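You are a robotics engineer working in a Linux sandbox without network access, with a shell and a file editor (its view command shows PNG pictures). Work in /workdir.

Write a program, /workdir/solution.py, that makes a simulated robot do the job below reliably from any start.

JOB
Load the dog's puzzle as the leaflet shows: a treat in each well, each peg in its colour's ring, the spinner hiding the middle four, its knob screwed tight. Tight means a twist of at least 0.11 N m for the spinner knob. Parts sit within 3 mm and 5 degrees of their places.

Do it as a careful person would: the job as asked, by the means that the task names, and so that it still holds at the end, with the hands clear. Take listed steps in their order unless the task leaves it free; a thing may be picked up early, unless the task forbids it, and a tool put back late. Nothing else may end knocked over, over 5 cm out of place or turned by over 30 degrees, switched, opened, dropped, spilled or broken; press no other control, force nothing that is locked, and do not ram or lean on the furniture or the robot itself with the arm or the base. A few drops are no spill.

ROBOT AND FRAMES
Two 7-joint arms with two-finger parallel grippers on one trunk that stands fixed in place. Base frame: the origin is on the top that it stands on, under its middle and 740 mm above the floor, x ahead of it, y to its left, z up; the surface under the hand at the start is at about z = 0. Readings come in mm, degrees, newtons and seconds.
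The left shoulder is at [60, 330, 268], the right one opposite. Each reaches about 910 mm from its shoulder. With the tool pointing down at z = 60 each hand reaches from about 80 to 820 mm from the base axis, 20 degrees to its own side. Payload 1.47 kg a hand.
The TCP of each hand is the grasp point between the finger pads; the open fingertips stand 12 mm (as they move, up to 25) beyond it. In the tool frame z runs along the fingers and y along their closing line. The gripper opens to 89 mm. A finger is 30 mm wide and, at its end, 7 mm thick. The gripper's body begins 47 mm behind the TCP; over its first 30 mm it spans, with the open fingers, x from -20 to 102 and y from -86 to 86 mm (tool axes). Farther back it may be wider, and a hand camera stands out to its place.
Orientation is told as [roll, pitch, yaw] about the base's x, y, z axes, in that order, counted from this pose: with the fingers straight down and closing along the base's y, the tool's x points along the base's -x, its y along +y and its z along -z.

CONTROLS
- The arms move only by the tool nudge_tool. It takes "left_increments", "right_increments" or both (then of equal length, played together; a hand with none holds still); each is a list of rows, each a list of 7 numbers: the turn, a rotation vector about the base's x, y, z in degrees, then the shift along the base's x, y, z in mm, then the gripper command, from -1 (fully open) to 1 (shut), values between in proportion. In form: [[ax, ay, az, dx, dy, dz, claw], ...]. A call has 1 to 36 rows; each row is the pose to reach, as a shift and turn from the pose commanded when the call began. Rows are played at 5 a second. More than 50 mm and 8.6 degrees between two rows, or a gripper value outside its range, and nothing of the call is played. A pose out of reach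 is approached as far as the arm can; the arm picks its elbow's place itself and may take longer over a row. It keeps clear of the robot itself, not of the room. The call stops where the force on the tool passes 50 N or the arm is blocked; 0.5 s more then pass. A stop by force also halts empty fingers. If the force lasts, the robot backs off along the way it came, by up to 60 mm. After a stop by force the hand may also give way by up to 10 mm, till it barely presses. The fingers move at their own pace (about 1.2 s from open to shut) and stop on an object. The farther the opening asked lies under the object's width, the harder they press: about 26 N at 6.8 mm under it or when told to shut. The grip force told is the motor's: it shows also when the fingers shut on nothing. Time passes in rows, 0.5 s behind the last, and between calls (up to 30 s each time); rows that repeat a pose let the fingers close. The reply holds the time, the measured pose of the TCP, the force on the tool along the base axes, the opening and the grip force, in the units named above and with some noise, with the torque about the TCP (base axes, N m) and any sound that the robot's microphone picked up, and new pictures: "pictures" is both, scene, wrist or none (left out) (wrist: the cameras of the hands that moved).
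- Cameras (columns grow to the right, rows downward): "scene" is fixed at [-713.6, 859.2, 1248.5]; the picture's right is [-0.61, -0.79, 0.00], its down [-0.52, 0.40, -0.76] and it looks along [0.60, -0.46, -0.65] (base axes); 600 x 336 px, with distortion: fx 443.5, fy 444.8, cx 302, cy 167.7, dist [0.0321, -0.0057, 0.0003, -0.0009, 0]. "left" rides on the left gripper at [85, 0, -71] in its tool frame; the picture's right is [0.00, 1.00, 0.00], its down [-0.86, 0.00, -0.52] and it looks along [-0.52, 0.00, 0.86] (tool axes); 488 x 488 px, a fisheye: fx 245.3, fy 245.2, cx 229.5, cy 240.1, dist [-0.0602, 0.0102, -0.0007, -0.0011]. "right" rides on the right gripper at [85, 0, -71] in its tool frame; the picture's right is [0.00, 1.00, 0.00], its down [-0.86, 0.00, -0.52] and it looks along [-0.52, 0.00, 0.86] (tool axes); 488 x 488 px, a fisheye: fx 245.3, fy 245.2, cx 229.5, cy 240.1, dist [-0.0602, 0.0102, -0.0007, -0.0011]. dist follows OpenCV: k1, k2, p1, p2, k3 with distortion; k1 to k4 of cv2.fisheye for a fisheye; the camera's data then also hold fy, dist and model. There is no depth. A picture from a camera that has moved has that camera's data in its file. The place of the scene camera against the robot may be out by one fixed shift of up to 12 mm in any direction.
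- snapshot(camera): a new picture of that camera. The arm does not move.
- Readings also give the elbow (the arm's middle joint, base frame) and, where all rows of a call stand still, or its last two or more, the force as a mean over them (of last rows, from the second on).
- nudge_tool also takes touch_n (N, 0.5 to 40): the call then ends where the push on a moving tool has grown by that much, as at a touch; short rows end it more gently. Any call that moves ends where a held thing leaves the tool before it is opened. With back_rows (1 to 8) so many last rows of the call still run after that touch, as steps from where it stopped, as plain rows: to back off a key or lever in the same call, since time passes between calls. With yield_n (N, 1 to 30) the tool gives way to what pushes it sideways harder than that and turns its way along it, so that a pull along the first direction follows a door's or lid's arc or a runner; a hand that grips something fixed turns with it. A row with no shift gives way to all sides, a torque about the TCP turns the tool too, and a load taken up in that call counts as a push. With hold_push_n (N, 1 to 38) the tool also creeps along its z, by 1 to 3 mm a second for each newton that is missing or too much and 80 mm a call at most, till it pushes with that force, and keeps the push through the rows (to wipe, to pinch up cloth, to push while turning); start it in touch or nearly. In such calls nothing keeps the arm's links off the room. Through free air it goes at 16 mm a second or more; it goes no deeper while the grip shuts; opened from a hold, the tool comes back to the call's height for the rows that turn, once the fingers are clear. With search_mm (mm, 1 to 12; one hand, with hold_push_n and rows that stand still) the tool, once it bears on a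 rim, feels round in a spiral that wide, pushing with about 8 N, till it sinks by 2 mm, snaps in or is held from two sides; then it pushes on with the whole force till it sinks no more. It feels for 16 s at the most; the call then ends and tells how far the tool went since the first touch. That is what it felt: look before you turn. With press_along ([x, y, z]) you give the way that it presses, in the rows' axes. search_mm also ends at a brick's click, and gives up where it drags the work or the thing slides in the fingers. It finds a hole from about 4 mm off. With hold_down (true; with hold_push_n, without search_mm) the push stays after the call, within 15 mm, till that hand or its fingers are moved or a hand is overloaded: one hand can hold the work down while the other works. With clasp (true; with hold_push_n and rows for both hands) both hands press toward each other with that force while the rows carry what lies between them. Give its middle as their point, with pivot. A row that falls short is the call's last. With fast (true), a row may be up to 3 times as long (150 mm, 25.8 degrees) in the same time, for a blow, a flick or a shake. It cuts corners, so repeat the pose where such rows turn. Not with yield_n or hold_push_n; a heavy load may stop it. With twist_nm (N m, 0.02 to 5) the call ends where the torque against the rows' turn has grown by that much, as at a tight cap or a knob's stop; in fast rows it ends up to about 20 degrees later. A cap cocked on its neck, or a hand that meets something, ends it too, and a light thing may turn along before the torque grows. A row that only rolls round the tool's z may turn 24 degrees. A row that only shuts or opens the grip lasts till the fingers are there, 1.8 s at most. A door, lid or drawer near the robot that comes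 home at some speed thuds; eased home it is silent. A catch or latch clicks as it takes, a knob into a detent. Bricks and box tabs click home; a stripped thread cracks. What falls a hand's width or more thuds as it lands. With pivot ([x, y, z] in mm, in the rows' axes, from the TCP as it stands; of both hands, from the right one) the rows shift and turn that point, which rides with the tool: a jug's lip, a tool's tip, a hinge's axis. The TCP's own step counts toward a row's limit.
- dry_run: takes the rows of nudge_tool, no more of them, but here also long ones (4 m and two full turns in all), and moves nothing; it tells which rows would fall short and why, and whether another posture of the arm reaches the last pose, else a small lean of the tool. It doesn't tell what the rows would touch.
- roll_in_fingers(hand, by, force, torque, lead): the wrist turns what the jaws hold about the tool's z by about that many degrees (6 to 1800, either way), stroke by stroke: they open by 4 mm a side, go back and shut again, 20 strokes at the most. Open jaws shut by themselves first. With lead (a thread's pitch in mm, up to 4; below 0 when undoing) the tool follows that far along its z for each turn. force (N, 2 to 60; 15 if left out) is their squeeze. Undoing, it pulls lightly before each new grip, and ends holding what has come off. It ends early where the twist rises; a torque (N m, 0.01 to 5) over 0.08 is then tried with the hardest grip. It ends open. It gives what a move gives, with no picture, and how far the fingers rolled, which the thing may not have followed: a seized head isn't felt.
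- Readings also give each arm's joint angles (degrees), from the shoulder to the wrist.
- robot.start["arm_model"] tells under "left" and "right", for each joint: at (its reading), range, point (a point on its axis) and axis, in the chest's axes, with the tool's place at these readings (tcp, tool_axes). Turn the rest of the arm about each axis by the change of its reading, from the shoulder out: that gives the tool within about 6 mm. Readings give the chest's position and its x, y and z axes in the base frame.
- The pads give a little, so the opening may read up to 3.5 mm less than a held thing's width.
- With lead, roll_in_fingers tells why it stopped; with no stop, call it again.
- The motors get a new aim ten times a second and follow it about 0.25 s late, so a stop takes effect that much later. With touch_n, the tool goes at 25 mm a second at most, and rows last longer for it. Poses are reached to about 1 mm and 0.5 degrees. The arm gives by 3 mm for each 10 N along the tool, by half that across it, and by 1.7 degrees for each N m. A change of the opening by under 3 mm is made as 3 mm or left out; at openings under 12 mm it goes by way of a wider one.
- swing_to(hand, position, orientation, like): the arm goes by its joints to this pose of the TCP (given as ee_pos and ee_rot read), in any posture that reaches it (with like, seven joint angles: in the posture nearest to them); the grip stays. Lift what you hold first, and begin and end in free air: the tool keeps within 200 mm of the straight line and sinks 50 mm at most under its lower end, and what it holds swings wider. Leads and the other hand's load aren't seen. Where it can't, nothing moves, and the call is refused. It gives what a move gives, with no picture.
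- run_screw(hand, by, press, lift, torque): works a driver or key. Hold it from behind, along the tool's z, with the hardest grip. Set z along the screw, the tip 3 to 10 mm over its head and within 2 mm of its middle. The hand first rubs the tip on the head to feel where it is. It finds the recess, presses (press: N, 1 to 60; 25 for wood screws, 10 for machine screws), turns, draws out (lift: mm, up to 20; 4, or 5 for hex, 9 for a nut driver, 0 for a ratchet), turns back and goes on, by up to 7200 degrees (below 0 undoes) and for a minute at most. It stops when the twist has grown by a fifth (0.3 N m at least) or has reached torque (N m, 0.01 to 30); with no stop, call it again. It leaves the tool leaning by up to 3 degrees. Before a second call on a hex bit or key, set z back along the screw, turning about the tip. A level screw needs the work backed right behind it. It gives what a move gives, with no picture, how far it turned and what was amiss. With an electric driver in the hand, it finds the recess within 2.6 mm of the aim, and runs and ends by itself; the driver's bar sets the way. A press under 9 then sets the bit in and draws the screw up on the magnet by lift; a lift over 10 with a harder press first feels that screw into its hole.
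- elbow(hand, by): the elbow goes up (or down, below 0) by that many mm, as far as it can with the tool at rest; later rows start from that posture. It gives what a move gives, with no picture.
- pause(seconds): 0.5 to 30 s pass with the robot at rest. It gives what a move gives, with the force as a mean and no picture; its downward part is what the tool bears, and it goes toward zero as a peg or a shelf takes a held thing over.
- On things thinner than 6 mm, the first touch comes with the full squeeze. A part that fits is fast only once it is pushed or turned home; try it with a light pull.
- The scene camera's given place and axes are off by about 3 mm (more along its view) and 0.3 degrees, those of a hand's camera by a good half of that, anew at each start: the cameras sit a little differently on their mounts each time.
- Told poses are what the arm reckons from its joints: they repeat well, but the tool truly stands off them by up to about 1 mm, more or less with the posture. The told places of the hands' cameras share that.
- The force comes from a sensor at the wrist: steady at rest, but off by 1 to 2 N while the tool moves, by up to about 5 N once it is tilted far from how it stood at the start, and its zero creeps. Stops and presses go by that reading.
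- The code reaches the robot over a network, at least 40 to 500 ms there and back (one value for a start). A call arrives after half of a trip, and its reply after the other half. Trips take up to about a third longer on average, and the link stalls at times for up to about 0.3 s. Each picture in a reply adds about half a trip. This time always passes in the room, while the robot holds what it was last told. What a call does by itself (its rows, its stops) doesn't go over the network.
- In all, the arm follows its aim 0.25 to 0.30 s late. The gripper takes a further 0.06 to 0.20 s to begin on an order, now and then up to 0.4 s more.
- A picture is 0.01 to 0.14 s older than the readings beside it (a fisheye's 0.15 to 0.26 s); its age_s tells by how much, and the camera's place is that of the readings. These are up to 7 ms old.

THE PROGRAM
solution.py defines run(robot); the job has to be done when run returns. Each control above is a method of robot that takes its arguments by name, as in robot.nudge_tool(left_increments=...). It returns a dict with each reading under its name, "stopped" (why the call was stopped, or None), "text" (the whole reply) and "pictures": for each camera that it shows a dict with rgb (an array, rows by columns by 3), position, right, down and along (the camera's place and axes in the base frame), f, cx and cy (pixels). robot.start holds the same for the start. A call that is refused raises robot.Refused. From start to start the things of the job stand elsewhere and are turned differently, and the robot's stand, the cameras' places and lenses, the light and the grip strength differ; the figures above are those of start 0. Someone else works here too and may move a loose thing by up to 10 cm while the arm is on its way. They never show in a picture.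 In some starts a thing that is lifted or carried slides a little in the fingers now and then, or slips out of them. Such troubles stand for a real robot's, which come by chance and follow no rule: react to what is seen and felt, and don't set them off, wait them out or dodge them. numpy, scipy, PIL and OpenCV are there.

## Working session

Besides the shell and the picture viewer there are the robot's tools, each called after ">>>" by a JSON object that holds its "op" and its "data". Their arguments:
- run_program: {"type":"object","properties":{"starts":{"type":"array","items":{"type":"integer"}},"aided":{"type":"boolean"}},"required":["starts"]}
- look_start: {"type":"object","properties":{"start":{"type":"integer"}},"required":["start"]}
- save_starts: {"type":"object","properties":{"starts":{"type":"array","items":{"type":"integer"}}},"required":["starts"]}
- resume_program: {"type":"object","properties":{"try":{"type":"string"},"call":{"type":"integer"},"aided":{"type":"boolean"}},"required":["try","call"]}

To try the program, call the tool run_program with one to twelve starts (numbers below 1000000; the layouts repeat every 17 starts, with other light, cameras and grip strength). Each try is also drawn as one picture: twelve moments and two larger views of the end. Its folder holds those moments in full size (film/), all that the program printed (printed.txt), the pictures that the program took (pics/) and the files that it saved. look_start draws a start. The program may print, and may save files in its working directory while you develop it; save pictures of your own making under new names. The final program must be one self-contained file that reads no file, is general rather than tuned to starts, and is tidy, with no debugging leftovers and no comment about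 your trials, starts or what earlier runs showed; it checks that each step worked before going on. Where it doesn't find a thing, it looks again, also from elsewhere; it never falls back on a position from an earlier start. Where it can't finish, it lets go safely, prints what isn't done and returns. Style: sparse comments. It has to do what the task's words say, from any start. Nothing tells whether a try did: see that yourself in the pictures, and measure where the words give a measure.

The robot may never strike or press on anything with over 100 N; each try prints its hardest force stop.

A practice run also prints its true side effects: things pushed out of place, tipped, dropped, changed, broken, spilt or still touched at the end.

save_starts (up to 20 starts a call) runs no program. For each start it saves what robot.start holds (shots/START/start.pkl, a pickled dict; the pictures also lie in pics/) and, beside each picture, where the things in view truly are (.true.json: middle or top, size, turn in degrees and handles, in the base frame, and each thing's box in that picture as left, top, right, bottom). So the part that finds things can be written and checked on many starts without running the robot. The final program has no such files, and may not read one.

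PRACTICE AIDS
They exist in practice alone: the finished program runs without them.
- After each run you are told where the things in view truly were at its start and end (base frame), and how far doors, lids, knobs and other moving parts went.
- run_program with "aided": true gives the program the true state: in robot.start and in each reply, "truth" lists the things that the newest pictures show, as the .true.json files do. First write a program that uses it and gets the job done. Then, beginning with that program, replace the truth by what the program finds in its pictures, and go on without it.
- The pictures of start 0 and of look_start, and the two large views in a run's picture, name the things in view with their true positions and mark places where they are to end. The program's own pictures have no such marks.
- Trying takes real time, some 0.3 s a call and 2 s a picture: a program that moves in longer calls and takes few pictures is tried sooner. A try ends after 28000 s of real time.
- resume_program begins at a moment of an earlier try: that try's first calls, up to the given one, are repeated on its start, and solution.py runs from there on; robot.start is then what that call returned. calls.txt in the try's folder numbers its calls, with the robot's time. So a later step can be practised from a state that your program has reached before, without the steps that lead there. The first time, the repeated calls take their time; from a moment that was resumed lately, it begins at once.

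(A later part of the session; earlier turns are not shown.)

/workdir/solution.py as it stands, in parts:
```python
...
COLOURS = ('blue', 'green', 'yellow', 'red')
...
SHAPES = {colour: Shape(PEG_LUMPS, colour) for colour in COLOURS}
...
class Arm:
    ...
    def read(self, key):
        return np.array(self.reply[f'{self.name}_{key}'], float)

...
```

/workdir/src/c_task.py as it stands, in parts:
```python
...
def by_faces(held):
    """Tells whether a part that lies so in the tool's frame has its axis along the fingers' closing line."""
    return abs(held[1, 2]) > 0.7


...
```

```bash
cd /workdir; cat src/c_task.py
```

```text
# For each kind of part: its width, the height of the band that is gripped, and how far the fingertips reach past that.
GRIPS = {'treat': (26.0, 8.0, 1.0), 'spinner': (31.0, 19.0, 9.0), 'knob': (32.5, 9.0, 5.0),
         **{colour: (30.5, 41.5, 14.5) for colour in COLOURS}}
FOOT_GRIP = (45.6, 9.0, 6.0)
# The (radius, height) of the cylinders that a standing part takes up.
TIERS = {'treat': [(13, 16)], 'knob': [(16, 19)], 'spinner': [(72, 8), (16, 28)],
         **{colour: [(23, 18), (15, 51)] for colour in COLOURS}}
LOOKOUTS = [(330, 330), (330, 110), (300, 520), (240, 60), (430, 400)]
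SEARCH_GRID = list(itertools.product((320, 470, 160), (0, 160, -160, 320, -320, 500, -500)))
MIDDLE = np.zeros(2)
TILT_RANGE = (-55.0, 30.0)
LEAF_ORBIT, LEAF_WIDTH, LEAF_TOP = 46.5, 52.0, 7.4
THREAD_PITCH, SCREWING_Z = 1.25, 96.5
TIGHT_NM = 0.2
CENTRED_MM = 2.0
TRIES = 8


def by_faces(held):
    """Tells whether a part that lies so in the tool's frame has its axis along the fingers' closing line."""
    return abs(held[1, 2]) > 0.7


def grip_for(kind, pose, yaw=None):
    """A part that lies along the closing line at this yaw is taken by its faces, and a peg on its head by its foot."""
    if yaw is not None and by_faces(upright((0, 0), 0, -yaw) @ pose):
        return SHAPES[kind].height, SHAPES[kind].height / 2, GRIPS[kind][2]
    return FOOT_GRIP if kind in COLOURS and lean_of(pose) > 135 else GRIPS[kind]


def grip_width(kind, held):
    if by_faces(held):
        return SHAPES[kind].height
    return FOOT_GRIP[0] if kind in COLOURS and np.linalg.norm(held[:3, 3]) < 28 else GRIPS[kind][0]


def righting_tilt(held):
    """The tilt of the hand at which that part is upright."""
    return 0.0 if by_faces(held) else np.degrees(np.arctan2(-held[0, 2], -held[2, 2]))


class Puzzle:
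    def __init__(self, robot):
        self.robot = robot
        self.arms = [Arm(robot, 'left'), Arm(robot, 'right')]
        self.board = None
        self.rings = np.zeros((4, 4))
        self.seen = {kind: [] for kind in GRIPS}
        self.fitted = {}
        # For each well in which a treat lies flat: how far that is off its middle.
        self.filled = {}
        self.failures = []
        # The kind of part being worked on, and its pose if it has been found fallen.
        self.kind, self.stray = 'treat', None
        # The arm in use, the kind of part that it holds, and that part's pose in the tool's frame.
        self.arm, self.load, self.held = self.arms[0], None, None
        self.askew = False

    # Seeing

    def carried(self, view):
        return [(SHAPES[self.load], view.tool @ self.held)] if self.load else []

    def on_the_board(self, board):
        return [(POST, board)] + [(SHAPES[kind], board @ pose) for kind, pose in self.fitted.items()]

    def see_board(self, view, focus=None):
        """Measures the board anew in this view; tells whether it was seen."""
        middle_open = 'spinner' not in self.fitted

        def refine(guess):
            others = self.carried(view) + self.on_the_board(guess)
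            return fit(board_shape(middle_open), guess, [view], (8, 8, 0.5, 0.1, 0.1, 4), others=others, focus=focus)
        pose, match = (None, 0) if self.board is None else refine(self.board)
        if match < 0.7:
            guess = spot_board(view, middle_open, self.carried(view))
            if guess is not None:
                if self.board is not None and abs(wrap(yaw_of(guess) - yaw_of(self.board))) > 90:
                    guess = guess @ upright((0, 0), 0, 180)
                pose, match = best_of([(pose, match), refine(guess)])
        if match < 0.55:
            return False
        anchor = np.r_[MIDDLE if focus is None else focus, BOARD_TOP]
        yaw = yaw_of(pose)
        self.board = upright((apply(pose, anchor) - turn('z', yaw) @ anchor)[:2], 0, yaw)
        return True

    def ring_of(self, colour):
        wells = max(itertools.permutations(range(4)), key=lambda wells: self.rings[range(4), wells].sum())
        return CORNER_WELLS[wells[COLOURS.index(colour)]]

    def note(self, view):
        """Remembers the loose parts in this view, and gives them."""
        found = {kind: spot_knob(view) if kind == 'knob' else spot_part(view, kind)
                 for kind in GRIPS if kind not in ('treat', self.load, *self.fitted)}
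        found['treat'] = spot_treats(view, self.board)
        for kind, poses in found.items():
            for pose in poses:
                self.forget(kind, pose)
                self.seen[kind].append(pose)
        return found

    def forget(self, kind, pose):
        self.seen[kind] = [p for p in self.seen[kind] if apart(p[:2, 3], pose[:2, 3]) > 22]

    def look(self, arm):
        view = arm.view()
        if self.see_board(view):
            self.rings += ring_shares(view, self.board)
        self.note(view)
        return view

    def survey(self, enough, arms=None, z=260.0):
        """Looks over the table from one place after another until enough() holds."""
        for (x, y), arm in itertools.product(LOOKOUTS, arms or self.arms):
            if enough():
                return
            self.use(arm)
            if arm.travel(arm.lookout(x, y, z)):
                self.look(arm)

    def look_round(self, xy):
        """Gives views of a place from three sides. Near an arm's foot, only that arm has room to look."""
        arm = min(self.arms, key=lambda a: (apart(xy, a.base) > FREE_RADIUS,
                                            abs(apart(xy, a.base) - 430) + 90 * (a is not self.arm)))
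        if not arm.calibrated:
            self.calibrate(arm)
        self.use(arm)
        arm.raise_elbow()
        xy = np.array([min(xy[0], 490), xy[1]])
        xy = arm.base + np.clip(apart(xy, arm.base), FREE_RADIUS + 10, 600) * heading(arm.bearing(xy))
        arm.asked_opening = FULL_OPENING
        rolls = np.array([45, 165, 285]) + 15 * (len(self.failures) % 3)
        return [self.look(arm) for roll in (rolls if arm.roll_of(arm.stance()) < 180 else rolls[::-1])
                if arm.travel(np.r_[xy, TRAVEL_Z, arm.yaw_for(xy, roll), 0])]

    def examine(self, xy):
        """Searches round a place for a fallen part of the kind being worked on."""
        kind, self.stray = self.kind, None
        views = self.look_round(xy)
        if len(views) < 2:
            return
        self.seen[kind] = [pose for pose in self.seen[kind] if apart(pose[:2, 3], views[0].tool[:2, 3]) > 150 or
                           fit(SHAPES[kind], pose, views, (4, 4, 0, 0, 0, 0), (5, 3, 2))[1] > 0.65]
        if kind != 'treat' and any(apart(pose[:2, 3], xy) < 150 for pose in self.seen[kind]):
            return
        # A peg's outline does not show against the ring of its own colour.
        ring = [(RING, self.board @ upright(self.ring_of(kind), 0))] if kind in COLOURS else []
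        self.stray = find_stray(kind, views, self.board, self.on_the_board(self.board) + ring, self.columns())
        if kind == 'treat' and self.stray is None:
            for well in set(map(tuple, WELLS)) - set(self.filled):
                if apart(self.site(well), xy) < 140:
                    self.settle(well, views)

    def calibrate(self, arm):
        """Finds how the hand's camera sits, by looking at the board from several sides."""
        self.use(arm)
        views = []
        for roll, z in ((40, 190), (100, TRAVEL_Z), (170, TRAVEL_Z), (240, TRAVEL_Z)):
            middle = self.board[:2, 3]
            yaw = arm.yaw_for(middle, roll)
            if arm.travel(np.r_[middle + 25 * heading(yaw), z, yaw, 0]):
                before, view = self.board, arm.view()
                if self.see_board(view):
                    views = views + [view] if apart(before[:2, 3], self.board[:2, 3]) < 9 else [view]
                    self.note(view)
        if len(views) >= 3:
            mount, match = calibrate(views, self.board, 'spinner' not in self.fitted)
            if match > 0.6:
                arm.mount, arm.calibrated = mount, True

    # Choosing stances

    def use(self, arm):
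        """Makes this the working arm, with the other one out of the way."""
        self.arm = arm
        for other in self.arms:
            if other is not arm:
                other.park()

    def site(self, spot, z=0.0):
        return apply(self.board, np.r_[spot, z])

    def columns(self, ignore=None):
        """(x, y, radius, top) of all that stands on the table, but for the board and the part at ignore."""
        parts = [(kind, pose) for kind, poses in self.seen.items() for pose in poses] + \
                [(kind, self.board @ pose) for kind, pose in self.fitted.items()]
        return [(*arm.base, 76, 330) for arm in self.arms] + [(0, 0, 62, 999), (*self.board[:2, 3], 6, POST_TOP)] + \
               [(*pose[:2, 3], radius, pose[2, 3] + top) for kind, pose in parts for radius, top in TIERS[kind]
                if ignore is None or apart(pose[:2, 3], ignore) > 15]

    def crowding(self, stance, opening, ignore=None, over_board=False):
        """A penalty that grows as the hand comes near anything."""
        spheres = gripper_spheres(opening)
        centres, radii = apply(tool_pose(stance), spheres[:, :3]), spheres[:, 3]
        gaps = [np.min(np.hypot(np.maximum(np.hypot(*(centres[:, :2] - (x, y)).T) - radius, 0),
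                                np.maximum(centres[:, 2] - top, 0)) - radii) for x, y, radius, top in self.columns(ignore)]
        if not over_board:
            outside = abs(apply(np.linalg.inv(self.board), centres)) - np.r_[BOARD_HALF, BOARD_TOP]
            gaps.append(np.min(np.linalg.norm(np.maximum(outside, 0), axis=1) - radii))
        # The leaflet leans back behind the parts.
        foot = max(530.0, stance[0] + 45)
        gaps.append(np.min((foot + 0.5 * centres[:, 2] - centres[:, 0]) * 0.89 - radii))
        return float(np.sum(np.maximum(15 - np.array(gaps), 0) ** 2) / 10)

    @staticmethod
    def strain(arm, stance):
        """A penalty for stances at the limits of the arm or far from where it is."""
        reach, bend = np.transpose([arm.wrist(stance), arm.wrist(at_height(stance, TRAVEL_Z))])
        roll = arm.roll_of(stance)
        return max(0, max(reach) - 615) + max(0, 150 - min(reach)) + 3 * max(0, 27 - min(bend)) + \
            np.interp(abs(roll - 180), (145, 170, 190), (0, 7.5, 100)) + 0.01 * abs(roll - arm.roll_of(arm.stance()))

    def grasp_stance(self, kind, pose, yaw, tilt):
        """The stance for taking a part, at the nearest yaw that suits it."""
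        lean = lean_of(pose)
        if 6 < lean < 174:
            period = 90 if kind != 'spinner' and 60 < lean < 120 else 180
            yaw += wrap(np.degrees(np.arctan2(pose[1, 2], pose[0, 2])) - yaw, period)
        elif kind in SYMMETRY:
            # Each pad meets two lobes of the knob, or a flat of the spinner's hub.
            yaw += wrap(yaw_of(pose) + 22.5 - yaw, 45)
        width, band, depth = grip_for(kind, pose, yaw)
        point, depth = apply(pose, [0, 0, band]), 8.0 if 45 <= lean < 174 else depth
        ground = max(SHAPES[kind].levels(pose)[0] + LEAF_TOP * (kind == 'spinner'), BOARD_TOP * on_board(self.board, point))
        if not on_board(self.board, point):
            # Close to the board's side, the fingers are set off from it.
            local = apply(np.linalg.inv(self.board), point)[:2]
            away = self.board[:2, :2] @ (local - np.clip(local, -BOARD_HALF, BOARD_HALF))
            point[:2] += heading(yaw) * (heading(yaw) @ away) * max(0, 20 / np.linalg.norm(away) - 1)
        along = tool_pose([0, 0, 0, yaw, tilt])[:3, 2]
        tips = point + depth * along
        tips[2] = max(tips[2], ground + 2 + 14 * abs(np.sin(np.radians(tilt))))
        return np.r_[tips - along * fingertip(width), yaw, tilt]

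    def grasps(self, kind, pose, target):
        """(penalty, arm, stance) for the ways to take a part."""
        xy, options = apply(pose, [0, 0, grip_for(kind, pose)[1]])[:2], []
        for arm in self.arms:
            # Near its own foot an arm has to lean the hand, with the camera outward.
            radius = min(apart(xy, arm.base), apart(target, arm.base) + 30)
            lean = 0.0 if radius > 222 else min(4 + (222 - radius) * 0.19, 27.0)
            detour = 25 * (apart(target, arm.base) > 690) + 10 * (not arm.calibrated) + 0.3 * lean + \
                0.1 * max(0, -arm.side * xy[1] - 120) + 10 * (kind == 'knob' and lean > 0)
            rolls, tilts = range(20, 341, 10) if lean == 0 else range(165, 196, 15), [lean]
            if lean_of(pose) > 6:
                rolls, tilts = range(45, 360, 90), range(-50, 41, 10)
            for roll, tilt in itertools.product(rolls, tilts):
                stance = self.grasp_stance(kind, pose, arm.yaw_for(xy, roll), tilt)
                held = np.linalg.inv(tool_pose(stance)) @ pose
                penalty = detour + self.strain(arm, stance) + \
                    self.crowding(stance, grip_width(kind, held) + 16, pose[:2, 3], on_board(self.board, xy))
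                if lean_of(pose) > 6:
                    righting, wrist = righting_tilt(held), apply(tool_pose(stance), [0, 0, -HAND])
                    penalty += 2 * max(0, 210 - min(apart(wrist, a.base) for a in self.arms))
                    penalty += 0.6 * abs(righting - np.clip(righting, *TILT_RANGE)) + \
                        (1 if kind == 'spinner' else 0.1) * abs(righting) + (40 + 0.2 * abs(tilt)) * by_faces(held)
                options.append((penalty, arm, stance))
        return sorted(options, key=lambda option: option[0])

    def placing_stance(self, point, yaw):
        """The stance at which the held part has its foot at this point, and is as upright as the wrist allows."""
        tilt = np.clip(righting_tilt(self.held), *TILT_RANGE)
        return np.r_[point - tool_pose([0, 0, 0, yaw, tilt])[:3, :3] @ self.held[:3, 3], yaw, tilt]

    def fitting_stance(self, spot, z, yaw):
        """The same for a place on the board; for the spinner, at the nearest yaw that lays its leaves over the wells."""
        if self.load == 'spinner':
            yaw += wrap(yaw_of(self.board) - yaw_of(tool_pose(self.placing_stance(np.zeros(3), yaw)) @ self.held), 90)
        return self.placing_stance(self.site(spot, z), yaw)

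    def approach(self, options):
        """Travels to above the best of these stances that its arm can reach, and gives it."""
        def alike(arm, stance, others, angle):
            return sum(a is arm and apart(s, stance) < 40 and np.abs(s[3:] - stance[3:]).max() < angle for a, s in others)
        options = sorted(options, key=lambda option: option[0] + 15 * alike(*option[1:], self.failures, 30))
        for from_parking in (False, True):
            if from_parking or self.arm.overturned() and not self.load:
                self.arm.park()
            tried = []
            for _, arm, stance in options:
                if sum(a is arm for a, _ in tried) >= 9 or alike(arm, stance, tried, 19):
                    continue
< truncated lines 286-489 >
...)] + line(at_height(goal, arm.stance()[2]), goal, 1.5), touch_n=force)
        self.check_grip()

    def insert(self, spot, mouth, seat):
        """Lowers the part to its seat, and feels for the way in if it bears on the rim."""
        arm, peg = self.arm, self.load in COLOURS
        # The push of a spiral search would swing a peg in the fingers, so that is tried at a few places instead.
        for shift, search in ((0, False), (0, True), (0, False), (1.5, False), (-1.5, True)):
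            self.lower(spot + peg * shift * heading(arm.stance()[3] - yaw_of(self.board)), seat - 3, 4)
            if search and not peg and self.foot() > seat + 2:
                arm.play([arm.stance()] * 3, hold_push_n=8, search_mm=3, press_along=[0, 0, -1])
                self.check_grip()
            if self.foot() < seat + 2:
                return
            if search and peg and self.foot() > mouth - 1.5:
                # On the rim its height is known, so the picture tells how far it has shifted in the fingers.
                self.held[:3, 3] += arm.tool()[2, :3] * (mouth - self.foot())
                self.see_held(standing=True)
            arm.move(at_height(arm.stance(), arm.stance()[2] + mouth + 4 - self.foot()), 10)
            self.align(spot, mouth + 4)
        raise Trouble('it does not go in')

    def put_treat(self, well):
        if well not in self.filled:
            self.bring('treat', well, BOARD_TOP + 6, BOARD_TOP - 6)
            tips = apply(self.arm.aim, [(x, 0, fingertip(24)) for x in (-14, 14)])[:, 2].min()
            self.lower(well, self.foot() - (tips - BOARD_TOP - 0.5), 2)
            # Fingers that only just open guide the treat as it sinks.
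            self.arm.grip(GRIPS['treat'][0] + 1)
            self.let_go()
            self.see_treat(well)
        for _ in range(4):
            if np.linalg.norm(self.filled[well]) > CENTRED_MM:
                self.centre_treat(self.site(well)[:2], self.filled.pop(well))
                self.see_treat(well)

    def see_treat(self, well):
        pose = flat_treat(self.overlook(well), self.site(well))
        if pose is None:
            raise Trouble('the treat is not seen flat in its well')
        self.filled[well] = (pose[:3, 3] - self.site(well))[:2]

    def settle(self, well, views):
        """Finds out whether this well holds a treat, and tips it over until it lies flat."""
        for _ in range(10):
            centre = self.site(well)[:2]
            pose = find_in_well(views, centre, self.on_the_board(self.board))
            if pose is None:
                return
            if lean_of(pose) == 0:
                self.filled[well] = pose[:2, 3] - centre
                return
            self.tip_over(pose, centre)
            views = self.look_round(centre)
        raise Trouble('a treat does not lie flat')

    def reach_in(self, point, way=None):
        """Brings a corner of the shut fingers, leaning along way if given, over a point in a well. Gives the stance for it."""
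        options = []
        for arm, roll in itertools.product(self.arms, range(40, 321, 20) if way is None else (90, 270)):
            stance = np.r_[0, 0, 0, arm.yaw_for(point, roll), -45]
            if way is not None:
                stance[3] += wrap(np.degrees(np.arctan2(way[1], way[0])) - stance[3], 180)
            stance[:3] = point - apply(tool_pose(stance), [-15, 0, fingertip(0)])
            penalty = self.strain(arm, stance) + 3 * self.crowding(stance, 0, None, True)
            options.append((penalty + 30 * (arm is not self.arm), arm, stance))
            arm.asked_opening = 0
        stance = self.approach(options)
        self.arm.move(at_height(stance, stance[2] + 25), 20)
        return stance

    def tip_over(self, pose, centre):
        """Pushes high up on the face of a treat that leans or stands on edge in a well."""
        normal, inward = pose[:3, 2], np.r_[centre - apply(pose, [0, 0, 8])[:2], 0]
        normal = normal * np.sign(normal[2] if abs(normal[2]) > 0.25 else -normal @ inward)
        way = -normal[:2] / np.linalg.norm(normal[:2])
        spot = apply(pose, [0, 0, 8]) + 8 * normal + 9 * np.r_[way * normal[2], np.linalg.norm(normal[:2])]
        start, end = (np.r_[centre + way * np.clip(way @ (p[:2] - centre), -11.5, 11.5), max(p[2], LEDGE + 1.5)]
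                      for p in (spot + 9 * normal, spot - 24 * normal))
        stance = self.reach_in(start, way)
        arm, goal = self.arm, stance + np.r_[end - start, 0, 0]
        if not arm.move(stance, 3, touch_n=2):
            # The corner has landed on the treat, and drags it over by its top.
            stance[2] = arm.stance()[2] - 1.2
            goal[2] = min(goal[2], stance[2]) if abs(normal[2]) > 0.25 else stance[2] - 1
        arm.play([stance] + line(stance, goal, 1.0), touch_n=12)
        arm.rise()

    def centre_treat(self, centre, offset):
        """Presses lightly on a treat that lies flat in a well, and slides it to the middle."""
        stance = self.reach_in(np.r_[centre + offset, PIT_FLOOR + SHAPES['treat'].height])
        arm = self.arm
        arm.move(at_height(stance, stance[2] - 3), 2, touch_n=2)
        start = arm.stance()
        goal = start - np.r_[offset, 0, 0, 0]
        if start[2] < stance[2] + 2.5:
            arm.play([start] * 4 + line(start, goal, 0.7) + [goal] * 2, hold_push_n=3, press_along=[0, 0, -1])
        else:
            self.failures.append((arm, stance))
        arm.rise()

    def measure(self, view, kind):
        """A fitted part's pose on the board, as this view shows it, or None."""
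        others = [(SHAPES[other], self.board @ pose) for other, pose in self.fitted.items()
                  if other != kind and (kind == 'spinner' or other != 'spinner')]
        spread = (0.3, 0.3, 4, 0.3, 0.3, 15 * (kind in SYMMETRY))
        guesses = [self.board @ self.fitted[kind] @ upright(MIDDLE, 0, yaw) for yaw in range(0, SYMMETRY.get(kind, 1), 15)]
        pose, match = best_of(fit(SHAPES[kind], guess, [view], spread, others=others) for guess in guesses)
        return np.linalg.inv(self.board) @ pose if match > 0.25 else None

    def put_on(self, kind, spot, mouth, seat):
        self.bring(kind, spot, mouth + 6, seat)
        self.insert(spot, mouth, seat)
        self.fitted[kind] = upright(spot, seat)
        self.seen[kind] = []
        self.let_go()
        pose = self.measure(self.look(self.arm), kind)
        top = self.site(spot, seat + SHAPES[kind].height)
        if pose is None or abs(pose[2, 3] - seat) > 4 or kind in COLOURS and not self.press_home(top):
            del self.fitted[kind]
            raise Trouble('it is not seated')

    def press_home(self, top):
        """Presses lightly on the head of a peg with the shut fingers; tells whether they meet it at this point."""
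        arm = self.arm
        arm.grip(0)
        stance = arm.stance()
        stance[:3] += top + [0, 0, 11 * abs(np.tan(np.radians(stance[4])))] - apply(tool_pose(stance), [0, 0, fingertip(0)])
        arm.move(at_height(stance, stance[2] + 14), 20)
        arm.move(at_height(stance, stance[2] - 4), 1, touch_n=3)
        miss = arm.stance()[2] - stance[2]
        arm.rise()
        return abs(miss) < 2.5

    def put_peg(self, colour):
        self.put_on(colour, self.ring_of(colour), BOARD_TOP, LEDGE)

    def overlook(self, spot):
        """Gives a view from above this place on the board."""
        point = self.site(spot, TRAVEL_Z)
        if apart(self.arm.stance(), point) > 60 or self.arm.stance()[4] < -20:
            stances = [(arm, np.r_[point, arm.yaw_for(point, roll), 0]) for arm in self.arms for roll in range(20, 341, 20)]
            self.approach([(self.strain(arm, stance) + 20 * (arm is not self.arm), arm, stance) for arm, stance in stances])
        return self.look(self.arm)

    def square_spinner(self):
        """Checks that the leaves lie over the wells; if not, takes one leaf by its sides and leads it there."""
        for _ in range(4):
            pose = self.measure(self.overlook(MIDDLE), 'spinner')
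            if pose is None:
                raise Trouble('the spinner is not in sight')
            error = wrap(yaw_of(pose), 90)
            if abs(error) < 2:
                return
            options = []
            for arm, leaf in itertools.product(self.arms, range(45, 360, 90)):
                point = self.site(LEAF_ORBIT * heading(leaf + error), BOARD_TOP + 2 + fingertip(LEAF_WIDTH))
                for facing in (0, 180):
                    middle = arm.yaw_for(point, 180)
                    stance = np.r_[point, middle + wrap(yaw_of(self.board) + leaf + error + facing - middle), 0]
                    penalty = self.strain(arm, stance) + self.crowding(stance, LEAF_WIDTH + 12, self.site(MIDDLE), True)
                    options.append((penalty + 20 * (arm is not self.arm), arm, stance))
                arm.asked_opening = LEAF_WIDTH + 12
            stance = self.approach(options)
            arm, middle = self.arm, self.site(MIDDLE)
            arm.move(at_height(stance, 95))
            if not arm.move(stance, 5, touch_n=4):
                raise Trouble('the fingers met something')
            arm.grip(LEAF_WIDTH - 2)
            arm.play([np.r_[middle + turn('z', -angle) @ (stance[:3] - middle), stance[3] - angle, 0]
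                      for angle in np.r_[np.linspace(0, error, 2 + int(abs(error) / 4)), error]], touch_n=10)
            arm.grip(LEAF_WIDTH + 12)
            arm.rise()
        raise Trouble('the spinner does not stay over the wells')

    def put_knob(self):
        if 'knob' in self.fitted:
            self.overlook(MIDDLE)
            self.arm.grip(GRIPS['knob'][0] + 14)
        else:
            self.bring('knob', MIDDLE, POST_TOP + 5, POST_SHOULDER)
            self.insert(MIDDLE, POST_TOP, POST_TOP - 3)
            self.load, self.seen['knob'], self.fitted['knob'] = None, [], upright(MIDDLE, POST_SHOULDER)
            stance = self.arm.stance()
            sweep = min(300.0, 160 + self.arm.side * (self.arm.roll_of(stance) - 180))
            self.arm.play(line(stance, stance - [0, 0, 0, sweep, 0], swing=12), hold_push_n=4, twist_nm=0.1)
        if not any(self.turn_knob(1800, TIGHT_NM) and self.knob_is_tight() for _ in range(5)):
            raise Trouble('the knob does not get tight')
        self.let_go()
        pose = self.measure(self.look(self.arm), 'knob')
        if pose is not None and pose[2, 3] > POST_SHOULDER + 4.5:
            self.turn_knob(-400, 2 * TIGHT_NM)
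            raise Trouble('the knob jams on its thread')

    def turn_knob(self, angle, torque):
        """Rolls the knob on its post; tells whether it came to a stop."""
        arm = self.arm
        if arm.read('opening') > GRIPS['knob'][0] + 5:
            arm.move(np.r_[self.site(MIDDLE, SCREWING_Z), arm.stance()[3], 0], 5, touch_n=6)
            arm.grip(0)
        if abs(arm.read('opening') - GRIPS['knob'][0]) > 6:
            del self.fitted['knob']
            raise Trouble('the knob is not on its post')
        lead = THREAD_PITCH if angle > 0 else -THREAD_PITCH
        arm.take(self.robot.roll_in_fingers(hand=arm.name, by=angle, force=15, torque=torque, lead=lead))
        arm.asked_opening = float(arm.read('opening'))
        return bool(arm.reply['stopped'])

    def knob_is_tight(self):
        """Turns the knob on, degree by degree, to read how hard it resists."""
        arm = self.arm
        arm.grip(0)
        for _ in range(30):
            arm.play([arm.stance() - [0, 0, 0, 1, 0]] * 2)
            if arm.read('ft_torque')[2] >= TIGHT_NM:
                return True
        return False

    # The job

    def recover(self, keep_load):
        """Gets the hand clear after a failed step, and looks for the part if it is no longer held."""
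        arm = self.arm
        self.failures.append((arm, arm.stance()))
        if self.load:
            arm.rise()
            self.check_grip()
            if not keep_load:
                self.set_down(self.site(MIDDLE))
            return
        self.let_go()
        if self.board is not None and self.kind not in self.fitted:
            self.examine(arm.stance()[:2] if self.stray is None else self.stray[:2, 3])

    def attempt(self, step, *arguments):
        for count in range(TRIES):
            try:
                if count:
                    self.recover(keep_load=count % 2)
                step(*arguments)
                return True
            except (Trouble, self.robot.Refused, ValueError, cv2.error) as trouble:
                print(f'Retrying: {trouble}')
        return False

    def find_board(self):
        for arm in self.arms:
            self.look(arm)
        self.survey(lambda: self.board is not None and len(self.seen['treat']) >= 6 and all(self.seen.values()))
        for z in (190.0, 330.0):
            self.survey(lambda: self.board is not None, z=z)
        if self.board is None:
            raise Trouble('the board is not found')

    def withdraw(self):
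        """Stands down what is still held, and takes both hands clear."""
        if self.load:
            try:
                self.set_down(self.site(MIDDLE))
            except Trouble:
                self.arm.move(at_height(self.arm.stance(), 20), 5, touch_n=3)
        if self.load or self.arm.stance()[2] < TRAVEL_Z - 5:
            self.let_go()
        for arm in self.arms:
            arm.park()

    def far_first(self, wells):
        """The wells in an order in which no treat is carried over a full one."""
        source = np.mean([pose[:2, 3] for pose in self.seen['treat']] or [self.arms[0].base], 0)
        return sorted(map(tuple, wells), key=lambda well: -apart(self.site(well), source))

    def work(self):
        """Does the steps in their order; gives the names of those that are left undone."""
        if not self.attempt(self.find_board):
            return ['anything, as the board was not found']
        steps = [('a treat in a middle well', self.put_treat, well) for well in self.far_first(MIDDLE_WELLS)] + \
                [('the spinner', self.put_on, 'spinner', MIDDLE, POST_TOP, BOARD_TOP), ('the knob', self.put_knob),
                 ('the turn of the spinner', self.square_spinner)] + \
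                [('a treat in a corner well', self.put_treat, well) for well in self.far_first(CORNER_WELLS)] + \
                [(f'the {colour} peg', self.put_peg, colour) for colour in COLOURS] + \
                [('the turn of the spinner', self.square_spinner)]
        while steps and self.attempt(*steps[0][1:]):
            steps.pop(0)
        return [step[0] for step in steps] + \
               ['centring a treat' for offset in self.filled.values() if np.linalg.norm(offset) > 3]


def run(robot):
    puzzle = Puzzle(robot)
    undone = puzzle.work()
    try:
        puzzle.withdraw()
    except robot.Refused:
        undone.append('taking the hands clear')
    print('Not done: ' + ', '.join(undone) if undone else 'The puzzle is loaded.')
```

```bash
cd /workdir; sed -n 284,492p src/c_task.py
```

```text
                if sum(a is arm for a, _ in tried) >= 9 or alike(arm, stance, tried, 19):
                    continue
                tried.append((arm, stance))
                self.use(arm)
                arm.raise_elbow()
                path = arm.route(stance)
                arrived = arm.can_reach(path + line(path[-1], stance)) and arm.travel(stance)
                self.check_grip()
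                if arrived:
                    return stance
        raise Trouble('out of reach')

    # Taking a part

    def find(self, kind):
        """The pose of a loose part of this kind; a fallen one comes first."""
        self.kind = kind
        self.survey(lambda: self.stray is not None or self.seen[kind])
        for xy in SEARCH_GRID:
            if self.stray is None and not self.seen[kind]:
                self.examine(xy)
        if self.stray is not None:
            return self.stray
        if not self.seen[kind]:
            raise Trouble('not found')
        if kind == 'treat':
            return max(self.seen[kind], key=lambda p: min(apart(p[:2, 3], arm.base) for arm in self.arms) + 99 * p[2, 3])
        return self.seen[kind][-1]

    def hover_over(self, kind, pose, target):
        """Brings an open hand over the part, following it if it was moved. Gives its pose, the stance for it and the view."""
        for _ in range(4):
            options = self.grasps(kind, pose, target)
            if not options[0][1].calibrated:
                self.calibrate(options[0][1])
            for arm in self.arms:
                arm.asked_opening = grip_for(kind, pose)[0] + 24
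            self.forget(kind, pose)
            stance = self.approach(options)
            view = self.arm.view()
            found = self.note(view)[kind]
            if pose is self.stray:
                return pose, stance, view
            if not found:
                raise Trouble('not where it was')
            expected, pose = pose, min(found, key=lambda p: apart(p[:2, 3], pose[:2, 3]))
            if apart(expected[:2, 3], pose[:2, 3]) < 15:
                return pose, self.grasp_stance(kind, pose, *stance[3:]), view
        raise Trouble('it keeps moving')

    def pick(self, kind, target):
        """Takes a part of this kind and lifts it."""
        pose, stance, far = self.hover_over(kind, self.find(kind), target)
        arm, shape, fallen = self.arm, SHAPES[kind], pose is self.stray
        self.stray, (width, band, _) = None, grip_for(kind, pose, stance[3])
        arm.asked_opening = width + 24
        tips = apply(tool_pose(stance), [(x, 0, fingertip(width)) for x in (-14, 14)])[:, 2].min()
        rise = apply(pose, shape.lumps[0 if width >= FOOT_GRIP[0] else -1])[:, 2].max() + 12 - tips
        if not (arm.move(at_height(stance, max(stance[2] + rise, 90))) and
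                arm.move(at_height(stance, stance[2] + rise), 5, touch_n=6)):
            raise Trouble('the hand met something')
        near = arm.view()
        self.forget(kind, pose)
        if kind == 'treat' and not fallen:
            pose = fit(shape, pose, [far, near], (5, 5, 5, 0, 0, 0))[0]
            pose[2, 3] = min((0.0, TRAY_FLOOR, BOARD_TOP), key=lambda z: abs(z - pose[2, 3]))
        spread = (1, 1, 0, 0, 0, 2) if fallen else (5, 5, 0, 0, 0, 20 * (kind in SYMMETRY))
        pose, match = fit(shape, pose, [near], spread, (3, 2) if fallen else (8, 5, 3, 2))
        if match < (0.25 if fallen else 0.5):
            raise Trouble('not where it was')
        stance = self.grasp_stance(kind, pose, *stance[3:])
        above = at_height(stance, stance[2] + rise - 4)
        arm.asked_opening = grip_width(kind, np.linalg.inv(tool_pose(stance)) @ pose) + 14
        arm.play(line(arm.stance(), above, 5) + [above] * 4 * fallen + line(above, stance, 5), touch_n=5)
        short = arm.stance()[2] - stance[2]
        if short > (7.5 if lean_of(pose) > 45 else 2.5):
            raise Trouble('the fingers met something')
        if short > 2.5:
            arm.move(arm.stance() + [0, 0, 1.5, 0, 0])
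        arm.grip(0)
        self.load, self.held = kind, np.linalg.inv(arm.tool()) @ pose
        self.held[1, 3] -= apply(self.held, [0, 0, band])[1]
        self.askew = lean_of(pose) > 6 or kind in COLOURS and on_board(self.board, pose[:2, 3])
        self.see_held(standing=True)
        arm.rise()
        self.check_grip()

    def fetch(self, kind, target):
        """Takes a part, and takes it anew until it is held squarely by a hand that reaches the target."""
        for _ in range(5):
            if not self.load:
                self.pick(kind, target)
            if not (self.askew or apart(target, self.arm.base) > 700 or kind == 'knob' and lean_of(self.held) < 177):
                return
            self.set_down(target)
        raise Trouble('no good grip')

    def check_grip(self):
        if self.load and abs(self.arm.read('opening') - grip_width(self.load, self.held) + 1.7) > 5:
            self.load = None
            raise Trouble('it is not in the fingers')

    def see_held(self, standing=False):
        """Measures anew how the part lies in the fingers, and gives the view."""
        self.check_grip()
        view, shape = self.arm.view(), SHAPES[self.load]
        frame, spin = turn('z', self.arm.stance()[3]), 5 * (self.load in SYMMETRY)
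        pose = view.tool @ self.held
        if standing:
            slid, match = fit(shape, pose, [view], (3, 1, 0, 0, 0, spin), (6, 4, 3, 2), frame=frame)
        else:
            # A carried part may slide down; a shift across is believed only where it explains the picture clearly better.
            slid, match = best_of(fit(shape, pose_of([0, 0, -drop]) @ pose, [view], (0, 0.5, 4, 0, 0, spin), (5, 3, 2), frame=frame)
                                  for drop in (0, 4, 8))
            shifted, better = fit(shape, slid, [view], (4, 0.5, 4, 0, 0, spin), frame=frame)
            if better > max(match + 0.15, 0.65):
                slid, match = shifted, better
        if match > 0.4:
            self.held = np.linalg.inv(view.tool) @ slid
        return view

    def foot(self):
        return (self.arm.tool() @ self.held)[2, 3]

    def let_go(self):
        self.arm.grip(self.arm.read('opening') + 13.5)
        self.load = None
        self.arm.rise()

    def set_down(self, target):
        """Stands the held part on a bare spot, from where an upright hand can take it to the target."""
        arm, kind = self.arm, self.load
        radius, columns = TIERS[kind][0][0], np.array(self.columns())

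        def awkwardness(arm, xy):
            return max(0, abs(apart(xy, arm.base) - 450) - 190)

        def penalty(xy):
            room = min(np.min(np.hypot(*(columns[:, :2] - xy).T) - columns[:, 2]), 520 - xy[0],
                       np.max(abs(apply(np.linalg.inv(self.board), [*xy, 0])[:2]) - BOARD_HALF)) - radius
            return 3 * max(0, 45 - room) + awkwardness(arm, xy) + 0.03 * apart(xy, arm.stance()) + \
                min(awkwardness(a, xy) + awkwardness(a, target) for a in self.arms)
        spots = sorted(map(np.array, itertools.product(range(160, 481, 20), range(-560, 561, 20))), key=penalty)
        for _ in range(8):
            xy = spots[0]
            spots = [spot for spot in spots if apart(spot, xy) > 70]
            stances = [self.placing_stance(np.r_[xy, 0], arm.yaw_for(xy, roll)) for roll in range(20, 341, 20)]
            opening = grip_width(kind, self.held) + 12
            stance = self.approach([(self.strain(arm, s) + self.crowding(s, opening), arm, s) for s in stances])
            view = self.see_held()
            pixels = view.project(lathe([(r, 0) for r in np.linspace(5, radius + 22, 6)], xy))
            visible = view.sample(view.clear * (1 - view.cover(self.carried(view), 4)), pixels) > 0.99
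            if np.sum(visible & (view.sample(view.mask('bare'), pixels) < 0.5)) > 0.06 * visible.sum():
                continue
            arm.move(self.placing_stance(np.r_[xy, -3], stance[3]), 5, touch_n=3)
            self.check_grip()
            pose = arm.tool() @ self.held
            if SHAPES[kind].levels(pose)[0] < (10 if self.askew else 6):
                self.let_go()
                if self.askew:
                    return self.examine(xy)
                return self.seen[kind].append(upright(xy, 0, yaw_of(pose)))
            arm.rise()
        raise Trouble('no free spot')

    # Putting a part in its place

    def bring(self, kind, spot, hover, seat):
        """Fetches a part, and centres it with its foot at the height hover over its place on the board."""
        self.fetch(kind, self.site(spot))
        arm = self.arm
        for _ in range(4):
            point, options = self.site(spot), []
            for roll in range(20, 341, 10):
                stance = self.fitting_stance(spot, seat, arm.yaw_for(point, roll))
                blind = 0.03 * apart(apply(tool_pose(stance), CAMERA_IN_TOOL), self.board[:2, 3])
                unwound = 0.1 * abs(roll - 180 - 140 * arm.side) * (kind == 'knob')
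                options.append((self.strain(arm, stance) + self.crowding(stance, GRIPS[kind][0] + 12, point, True) + blind + unwound,
                                arm, stance))
            self.approach(options)
            if not self.see_board(self.see_held()):
                self.survey(lambda: self.see_board(arm.view()), [arm])
            elif apart(point, self.site(spot)) < 15:
                return self.align(spot, hover)
        raise Trouble('the board keeps moving')

    def align(self, spot, z):
        """Centres the part over its place with its foot at this height, by what the camera sees of both."""
        arm = self.arm
        for _ in range(4):
            stance = self.fitting_stance(spot, z, arm.stance()[3])
            arm.play(line(arm.stance(), stance, 20) + [stance])
            if not self.see_board(self.see_held(), spot):
                raise Trouble('the board is not in sight')
            miss = self.fitting_stance(spot, z, arm.stance()[3]) - arm.stance()
            if np.linalg.norm(miss[:3]) < 2.5 and np.linalg.norm(miss[3:]) < 3:
                return
            if np.linalg.norm(miss[:2]) > 15:
                break
        raise Trouble('it does not come over its place')

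    def lower(self, spot, z, force):
        """Lowers the part straight into its place, until its foot is at this height or it touches."""
        arm = self.arm
        goal = self.fitting_stance(spot, z, arm.stance()[3])
        arm.play([at_height(goal, arm.stance()[2])] + line(at_height(goal, arm.stance()[2]), goal, 1.5), touch_n=force)
        self.check_grip()

    def insert(self, spot, mouth, seat):
```

```bash
cd /workdir; cat src/b_arm.py; cat src/x_resume2.py; cat bdrop.sh; cat src/x_drop.py; cat build.sh
```

```text
# A stance is [x, y, z, yaw, tilt] of the TCP; a positive tilt leans the wrist toward the camera's side.
TRAVEL_Z = 145.0
FULL_OPENING = 89.0
FREE_RADIUS = 260.0
UPPER_ARM, FOREARM, HAND = 298.0, 351.0, 247.0
CAMERA_IN_TOOL = np.array([85.0, 0.0, -71.0])


class Trouble(Exception):
    """A step did not work."""


def tool_pose(stance):
    return pose_of(stance[:3], turn('yz', [-stance[4], stance[3]]) @ TOOL_DOWN)


def at_height(stance, z):
    return np.r_[stance[:2], z, stance[3:]]


def line(a, b, step=40.0, swing=8.0):
    count = int(max(np.linalg.norm((b - a)[:3]) / step, np.linalg.norm((b - a)[3:]) / swing)) + 1
    return list(np.linspace(a, b, count + 1)[1:])


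def gripper_spheres(opening):
    half, tip = opening / 2, fingertip(opening)
    pairs = [(11, half + 3.5, tip - 4, 4.5), (9, half + 6, tip - 22, 8), (6, half + 14, tip - 42, 14),
             (0, half + 24, -50, 18), (0, 25, -85, 38)]
    return np.array([(sx * x, sy * y, z, r) for x, y, z, r in pairs for sx, sy in SIGNS] +
                    [(-38, 0, -100, 17), (50, 0, -85, 16), (84, 0, -68, 20), (0, 0, -130, 42), (0, 0, -190, 48), (0, 0, -HAND, 50)])


class Arm:
    def __init__(self, robot, name):
        self.robot, self.name = robot, name
        self.side = 1 if name == 'left' else -1
        self.base = np.array([60.0, 330.0 * self.side])
        self.reply = robot.start
        self.aim = self.tool()
        self.asked_opening = FULL_OPENING
        self.mount, self.camera_shifts = np.zeros(6), []
        self.calibrated = self.parked = False

    def read(self, key):
        return np.array(self.reply[f'{self.name}_{key}'], float)

    def tool(self):
        return pose_of(self.read('ee_pos'), turn('xyz', self.read('ee_rot')) @ TOOL_DOWN)

    def bearing(self, xy):
        return np.degrees(np.arctan2(xy[1] - self.base[1], xy[0] - self.base[0]))

    def yaw_for(self, xy, roll):
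        """The yaw at which the wrist is rolled this far (0 to 360) from the camera facing the arm's own foot."""
        return self.bearing(xy) + self.side * roll

    def roll_of(self, stance):
        return self.side * (stance[3] - self.bearing(stance))

    def stance(self):
        yaw = np.degrees(np.arctan2(-self.aim[0, 1], self.aim[1, 1]))
        near = self.yaw_for(self.aim[:2, 3], self.read('joint angles')[6] + 180)
        return np.r_[self.aim[:3, 3], near + wrap(yaw - near), np.degrees(np.arcsin(-self.aim[2, 0]))]

    def wrist(self, stance):
        """About how far the wrist is from the shoulder at this stance, and how far the hand bends down from the forearm."""
        axis, outward = tool_pose(stance)[:3, 2], np.r_[heading(self.bearing(stance)), 0]
        across = outward - axis * (outward @ axis)
        span = stance[:3] - HAND * axis - 76 * across / np.linalg.norm(across) - np.r_[self.base, 268]
        reach = np.linalg.norm(span)
        cosine = (reach ** 2 + FOREARM ** 2 - UPPER_ARM ** 2) / (2 * reach * FOREARM)
        forearm = np.arctan2(span[2], span @ outward) - np.arccos(np.clip(cosine, -1, 1))
        return reach, np.degrees(forearm - np.arctan2(axis[2], axis @ outward))

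    def _rows(self, stances):
        claw = float(np.clip(1 - 2 * self.asked_opening / FULL_OPENING, -1, 1))
        return {f'{self.name}_increments': [
            [*Rotation.from_matrix(pose[:3, :3] @ self.aim[:3, :3].T).as_rotvec(degrees=True).tolist(),
             *(pose[:3, 3] - self.aim[:3, 3]).tolist(), claw] for pose in map(tool_pose, stances)]}

    def take(self, reply):
        self.reply, self.parked = reply, False
        self.aim = self.tool()

    def play(self, stances, **options):
        """Plays the stances; tells whether the last one was reached."""
        for i in range(0, len(stances), 36):
            chunk = stances[i:i + 36]
            self.take(self.robot.nudge_tool(**self._rows(chunk), **options))
            goal = tool_pose(chunk[-1])
            miss = np.r_[self.aim[:3, 3] - goal[:3, 3],
                         Rotation.from_matrix(self.aim[:3, :3] @ goal[:3, :3].T).as_rotvec(degrees=True)]
            if self.reply['stopped'] or np.linalg.norm(miss[:3]) > 4 or np.linalg.norm(miss[3:]) > 3:
                return False
            # Rows count from the commanded pose, round which the reached one scatters.
            if np.linalg.norm(miss[:3]) < 1.5 and 'hold_push_n' not in options:
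                self.aim = moved(goal, 0.25 * miss)
        return True

    def move(self, goal, step=40.0, **options):
        return self.play(line(self.stance(), np.array(goal, float), step), **options)

    def rise(self):
        stance = self.stance()
        return stance[2] > TRAVEL_Z - 5 or self.move(at_height(stance, TRAVEL_Z), 25)

    def grip(self, opening):
        self.asked_opening = opening
        self.play([self.stance()] * 3)
        return float(self.read('opening'))

    def view(self):
        picture = self.reply['pictures'].get(self.name) or self.robot.snapshot(camera=self.name)['pictures'][self.name]
        # The told place of the camera lies off the tool's readings by a steady shift.
        self.camera_shifts.append(picture['position'] - apply(self.tool(), CAMERA_IN_TOOL))
        picture = {**picture, 'position': picture['position'] - np.median(self.camera_shifts, 0)}
        return View(picture, self.mount, self.tool(), float(self.read('opening')))

    def route(self, goal):
        """Stances up to travelling height, across, clear of the arm's own foot, and to above the goal."""
        start = self.stance()
        first, last = at_height(start, max(start[2], TRAVEL_Z)), at_height(goal, max(goal[2], TRAVEL_Z))
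        if np.linalg.norm(last[:2] - first[:2]) < 25 and abs(last[3] - first[3]) < 25:
            return line(start, first) + line(first, last)

        def outward(stance):
            if apart(stance, self.base) >= FREE_RADIUS:
                return np.r_[stance[:4], max(stance[4], 0)]
            return np.r_[self.base + FREE_RADIUS * heading(self.bearing(stance)), stance[2:4], 0]
        a, b = outward(first), outward(last)
        across = line(a, b, 34, 6.5)
        for share, stance in zip(np.linspace(0, 1, len(across) + 1)[1:], across):
            stance[:2] = outward(stance)[:2]
            stance[3] = self.yaw_for(stance, self.roll_of(a) + share * (self.roll_of(b) - self.roll_of(a)))
        stops = [start, first, a, *across, last]
        return [s for p, q in zip(stops, stops[1:]) if np.abs(q - p).max() > 0.01 for s in line(p, q)] or [last]

    def can_reach(self, stances):
        picks = np.unique(np.linspace(0, len(stances) - 1, 30).round().astype(int))
        try:
            return 'short' not in self.robot.dry_run(**self._rows([stances[i] for i in picks]))['text']
        except self.robot.Refused:
            return False

    def travel(self, goal):
        """Goes to above the goal."""
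        path = self.route(goal)
        return self.play(path + [path[-1]])

    def overturned(self):
        """Tells whether the shoulder or the wrist has twisted over, which costs the arm much of its reach."""
        return np.abs(self.read('joint angles')[[2, 4]]).max() > 90

    def raise_elbow(self):
        if 45 < abs(self.read('joint angles')[2]) < 90 and apart(self.stance(), self.base) > 230 and self.rise():
            with contextlib.suppress(self.robot.Refused):
                self.take(self.robot.elbow(hand=self.name, by=300))

    def lookout(self, x, y, z=260.0):
        xy = np.array([x, y * self.side])
        return np.r_[xy, z, self.yaw_for(xy, max(20.0, -self.side * self.bearing(xy))), 0]

    def park(self):
        """Takes the hand out of the way, and the arm back to its usual posture."""
        if self.parked:
            return
        goal = self.lookout(320, 450)
        self.raise_elbow()
        self.travel(goal)
        if self.overturned() and self.move(at_height(self.stance(), goal[2])):
            posture = [-self.side * self.bearing(goal), -40, 0, 140, 0, 80, self.roll_of(goal) - 180]
            with contextlib.suppress(self.robot.Refused):
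                self.take(self.robot.swing_to(hand=self.name, position=goal[:3].tolist(), orientation=[0, 0, float(goal[3])],
                                              like=[float(angle) for angle in posture]))
        self.parked = np.linalg.norm(self.stance()[:3] - goal[:3]) < 5

# ---- practice harness: goes on with the pegs after a slip
def _work(self):
    self.fitted = {'spinner': upright(MIDDLE, BOARD_TOP), 'knob': upright(MIDDLE, POST_SHOULDER)}
    self.arm = self.arms[1]; at = self.arm.stance()[:2]
    self.let_go(); self.look(self.arm); self.survey(lambda: self.board is not None)
    for arm in self.arms: self.calibrate(arm)
    for _ in range(2): self.look(self.arm)
    for c in DONE: self.fitted[c] = upright(self.ring_of(c), LEDGE); self.seen[c] = []
    self.kind = TODO[0]; self.seen[self.kind] = []; self.examine(at)
    return [c for c in TODO if not self.attempt(self.put_peg, c)]
Puzzle.work = _work
#!/bin/bash
# usage: bdrop.sh 'python settings'
cd /workdir
( cat src/a_vision.py src/b_arm.py src/c_task.py; echo; echo "SEED=0; SKIP_TREATS=ONLY_TREATS=False; $1"; cat src/x_drop.py src/z_debug.py ) > solution.py
python3 -c "import ast;ast.parse(open('solution.py').read())"


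# ---- practice harness: the program itself lets parts go, to exercise the recovery
import random as _rnd
_PLAN = PLAN
_grasps0, _align0, _ex0, _work0 = Puzzle.grasps, Puzzle.align, Puzzle.examine, Puzzle.work
def _next(self, kind):
    return _PLAN[0][1] if _PLAN and _PLAN[0][0] == ('peg' if kind in COLOURS else kind) else None
def _grasps(self, kind, pose, target):
    opts = _grasps0(self, kind, pose, target)
    if (_next(self, kind) or '').startswith('side') and lean_of(pose) < 6:
        opts = [(p + self.crowding(s2, 45, pose[:2, 3]), a, s2) for p, a, s in opts for s2 in [self.grasp_stance(kind, pose, s[3], 30)]]
    return sorted(opts, key=lambda o: o[0])
def _align(self, spot, z):
    mode = _next(self, self.load)
    if mode is None or mode == 'none':
        if mode: _PLAN.pop(0)
        return _align0(self, spot, z)
    _PLAN.pop(0)
    a = self.arm; how, where = mode.split('-')
    for _ in range(999):
        loc = np.array([_rnd.uniform(-230, 230), _rnd.uniform(-170, 170)])
        if where == 'pit': loc = np.array(spot, float)
        xy = self.site(loc)[:2]
        ob = on_board(self.board, xy, -15); off = not on_board(self.board, xy, 16)
        far = all(apart(xy, c[:2]) > c[2] + 50 for c in self.columns())
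        if where == 'pit' or far and 300 < apart(xy, a.base) < 560 and 150 < xy[0] < 470 and \
                {'board': ob and min(apart(loc, w) for w in WELLS) > 33, 'table': off and not on_board(self.board, xy, 60), 'wall': off and on_board(self.board, xy, 19),
                 'any': True}[where]: break
    _off = np.array([_rnd.uniform(-5, 5), _rnd.uniform(-5, 5), 0])
    floor = 36 if where in ('board', 'pit') else 0
    tilt = -55 if how in ('side', 'tilt') else a.stance()[4]
    def st(roll):
        yaw = a.yaw_for(xy, roll); R = tool_pose([0, 0, 0, yaw, tilt]); P = R @ self.held
        mid = apply(P, [0, 0, 8]); low = SHAPES[self.load].levels(P)[0]; mid = mid + (where == 'pit') * _off
        return np.r_[xy - mid[:2], (floor + 4 - low) if how == 'side' else 140, yaw, tilt]
    ss = [st(r) for r in range(20, 341, 20)]
    s = self.approach([(self.strain(a, s) + self.crowding(s, 45, None, floor > 0) + _rnd.random() * 5, a, s) for s in ss])
    a.move(s, 5, touch_n=4)
    w = a.asked_opening; a.grip(50); a.rise(); a.grip(0)
    print(f'Retrying: HARNESS let {self.load} go, {mode} at {xy.round()}')
    self.check_grip()
def _examine(self, xy):
    _ex0(self, xy)
    name = {'treat': 'treat', 'knob': 'knob', 'spinner': 'clover'}.get(self.kind, 'peg')
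    tr = next((R['truth'] for _, _, R in self.robot.log[::-1] if isinstance(R, dict) and 'truth' in R), [])
    tr = tr['things'] if isinstance(tr, dict) else tr
    odd = [(t['centre'], t['tilt']) for t in tr if name in t['name'] and 'tin' not in t['name'] and (t['tilt'] % 180 > 3 or t['centre'][2] not in (12, 16)) and apart(t['centre'], xy) < 220]
    s = self.stray; odd = str(odd).replace('.0', '')
    print(f"Retrying: EXAMINED {self.kind} stray", None if s is None else (apply(s, [0, 0, SHAPES[self.kind].height / 2]).round(1), round(lean_of(s))), 'truth', odd)
Puzzle.grasps, Puzzle.align, Puzzle.examine = _grasps, _align, _examine
_fw0 = find_in_well
def find_in_well(views, well, others):
    p = _fw0(views, well, others)
    tr = next((R['truth'] for _, _, R in _Rec.me.log[::-1] if isinstance(R, dict) and 'truth' in R), [])
    tr = tr['things'] if isinstance(tr, dict) else tr
    t = [((t['centre'][:2] - well).round().tolist(), t['tilt']) for t in tr if t['name'] == 'dog treat' and apart(t['centre'], well) < 20]
    if t or p is not None: print('Retrying: WEDGED', None if p is None else round(lean_of(p)), t)
    return p
def _work(self):
    _rnd.seed(int(abs(self.robot.start['left_ee_pos'][0]) * 10) + SEED)
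    if SKIP_TREATS: self.put_treat = lambda well: None
    if ONLY_TREATS: self.put_on = self.put_knob = self.square_spinner = self.put_peg = lambda *a: None
    return _work0(self)
Puzzle.work = _work
#!/bin/bash
cd /workdir
cat src/a_vision.py src/b_arm.py src/c_task.py > solution.py
[ "$1" = final ] || cat src/z_debug.py >> solution.py
python3 -c "import ast;ast.parse(open('solution.py').read())"
```

```bash
cd /workdir; python3 - <<'E'
import re
p='src/c_task.py'; s=open(p).read()
s=s.replace("""    if by_faces(held):
        return SHAPES[kind].height
    return FOOT""","""    if by_faces(held):
        # A lying peg slants, as its foot is wider than its head, until the grip squares it.
        return SHAPES[kind].height + 4 * (kind in COLOURS)
    return FOOT""")
open(p,'w').write(s)
E
./build.sh; cat src/x_resume2.py >> solution.py; echo "DONE=['blue','green']; TODO=['yellow']; TRIES=4" >> solution.py; sed -n 24,40p src/c_task.py
```

```text
def grip_for(kind, pose, yaw=None):
    """A part that lies along the closing line at this yaw is taken by its faces, and a peg on its head by its foot."""
    if yaw is not None and by_faces(upright((0, 0), 0, -yaw) @ pose):
        return SHAPES[kind].height, SHAPES[kind].height / 2, GRIPS[kind][2]
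    return FOOT_GRIP if kind in COLOURS and lean_of(pose) > 135 else GRIPS[kind]


def grip_width(kind, held):
    if by_faces(held):
        # A lying peg slants, as its foot is wider than its head, until the grip squares it.
        return SHAPES[kind].height + 4 * (kind in COLOURS)
    return FOOT_GRIP[0] if kind in COLOURS and np.linalg.norm(held[:3, 3]) < 28 else GRIPS[kind][0]


def righting_tilt(held):
```

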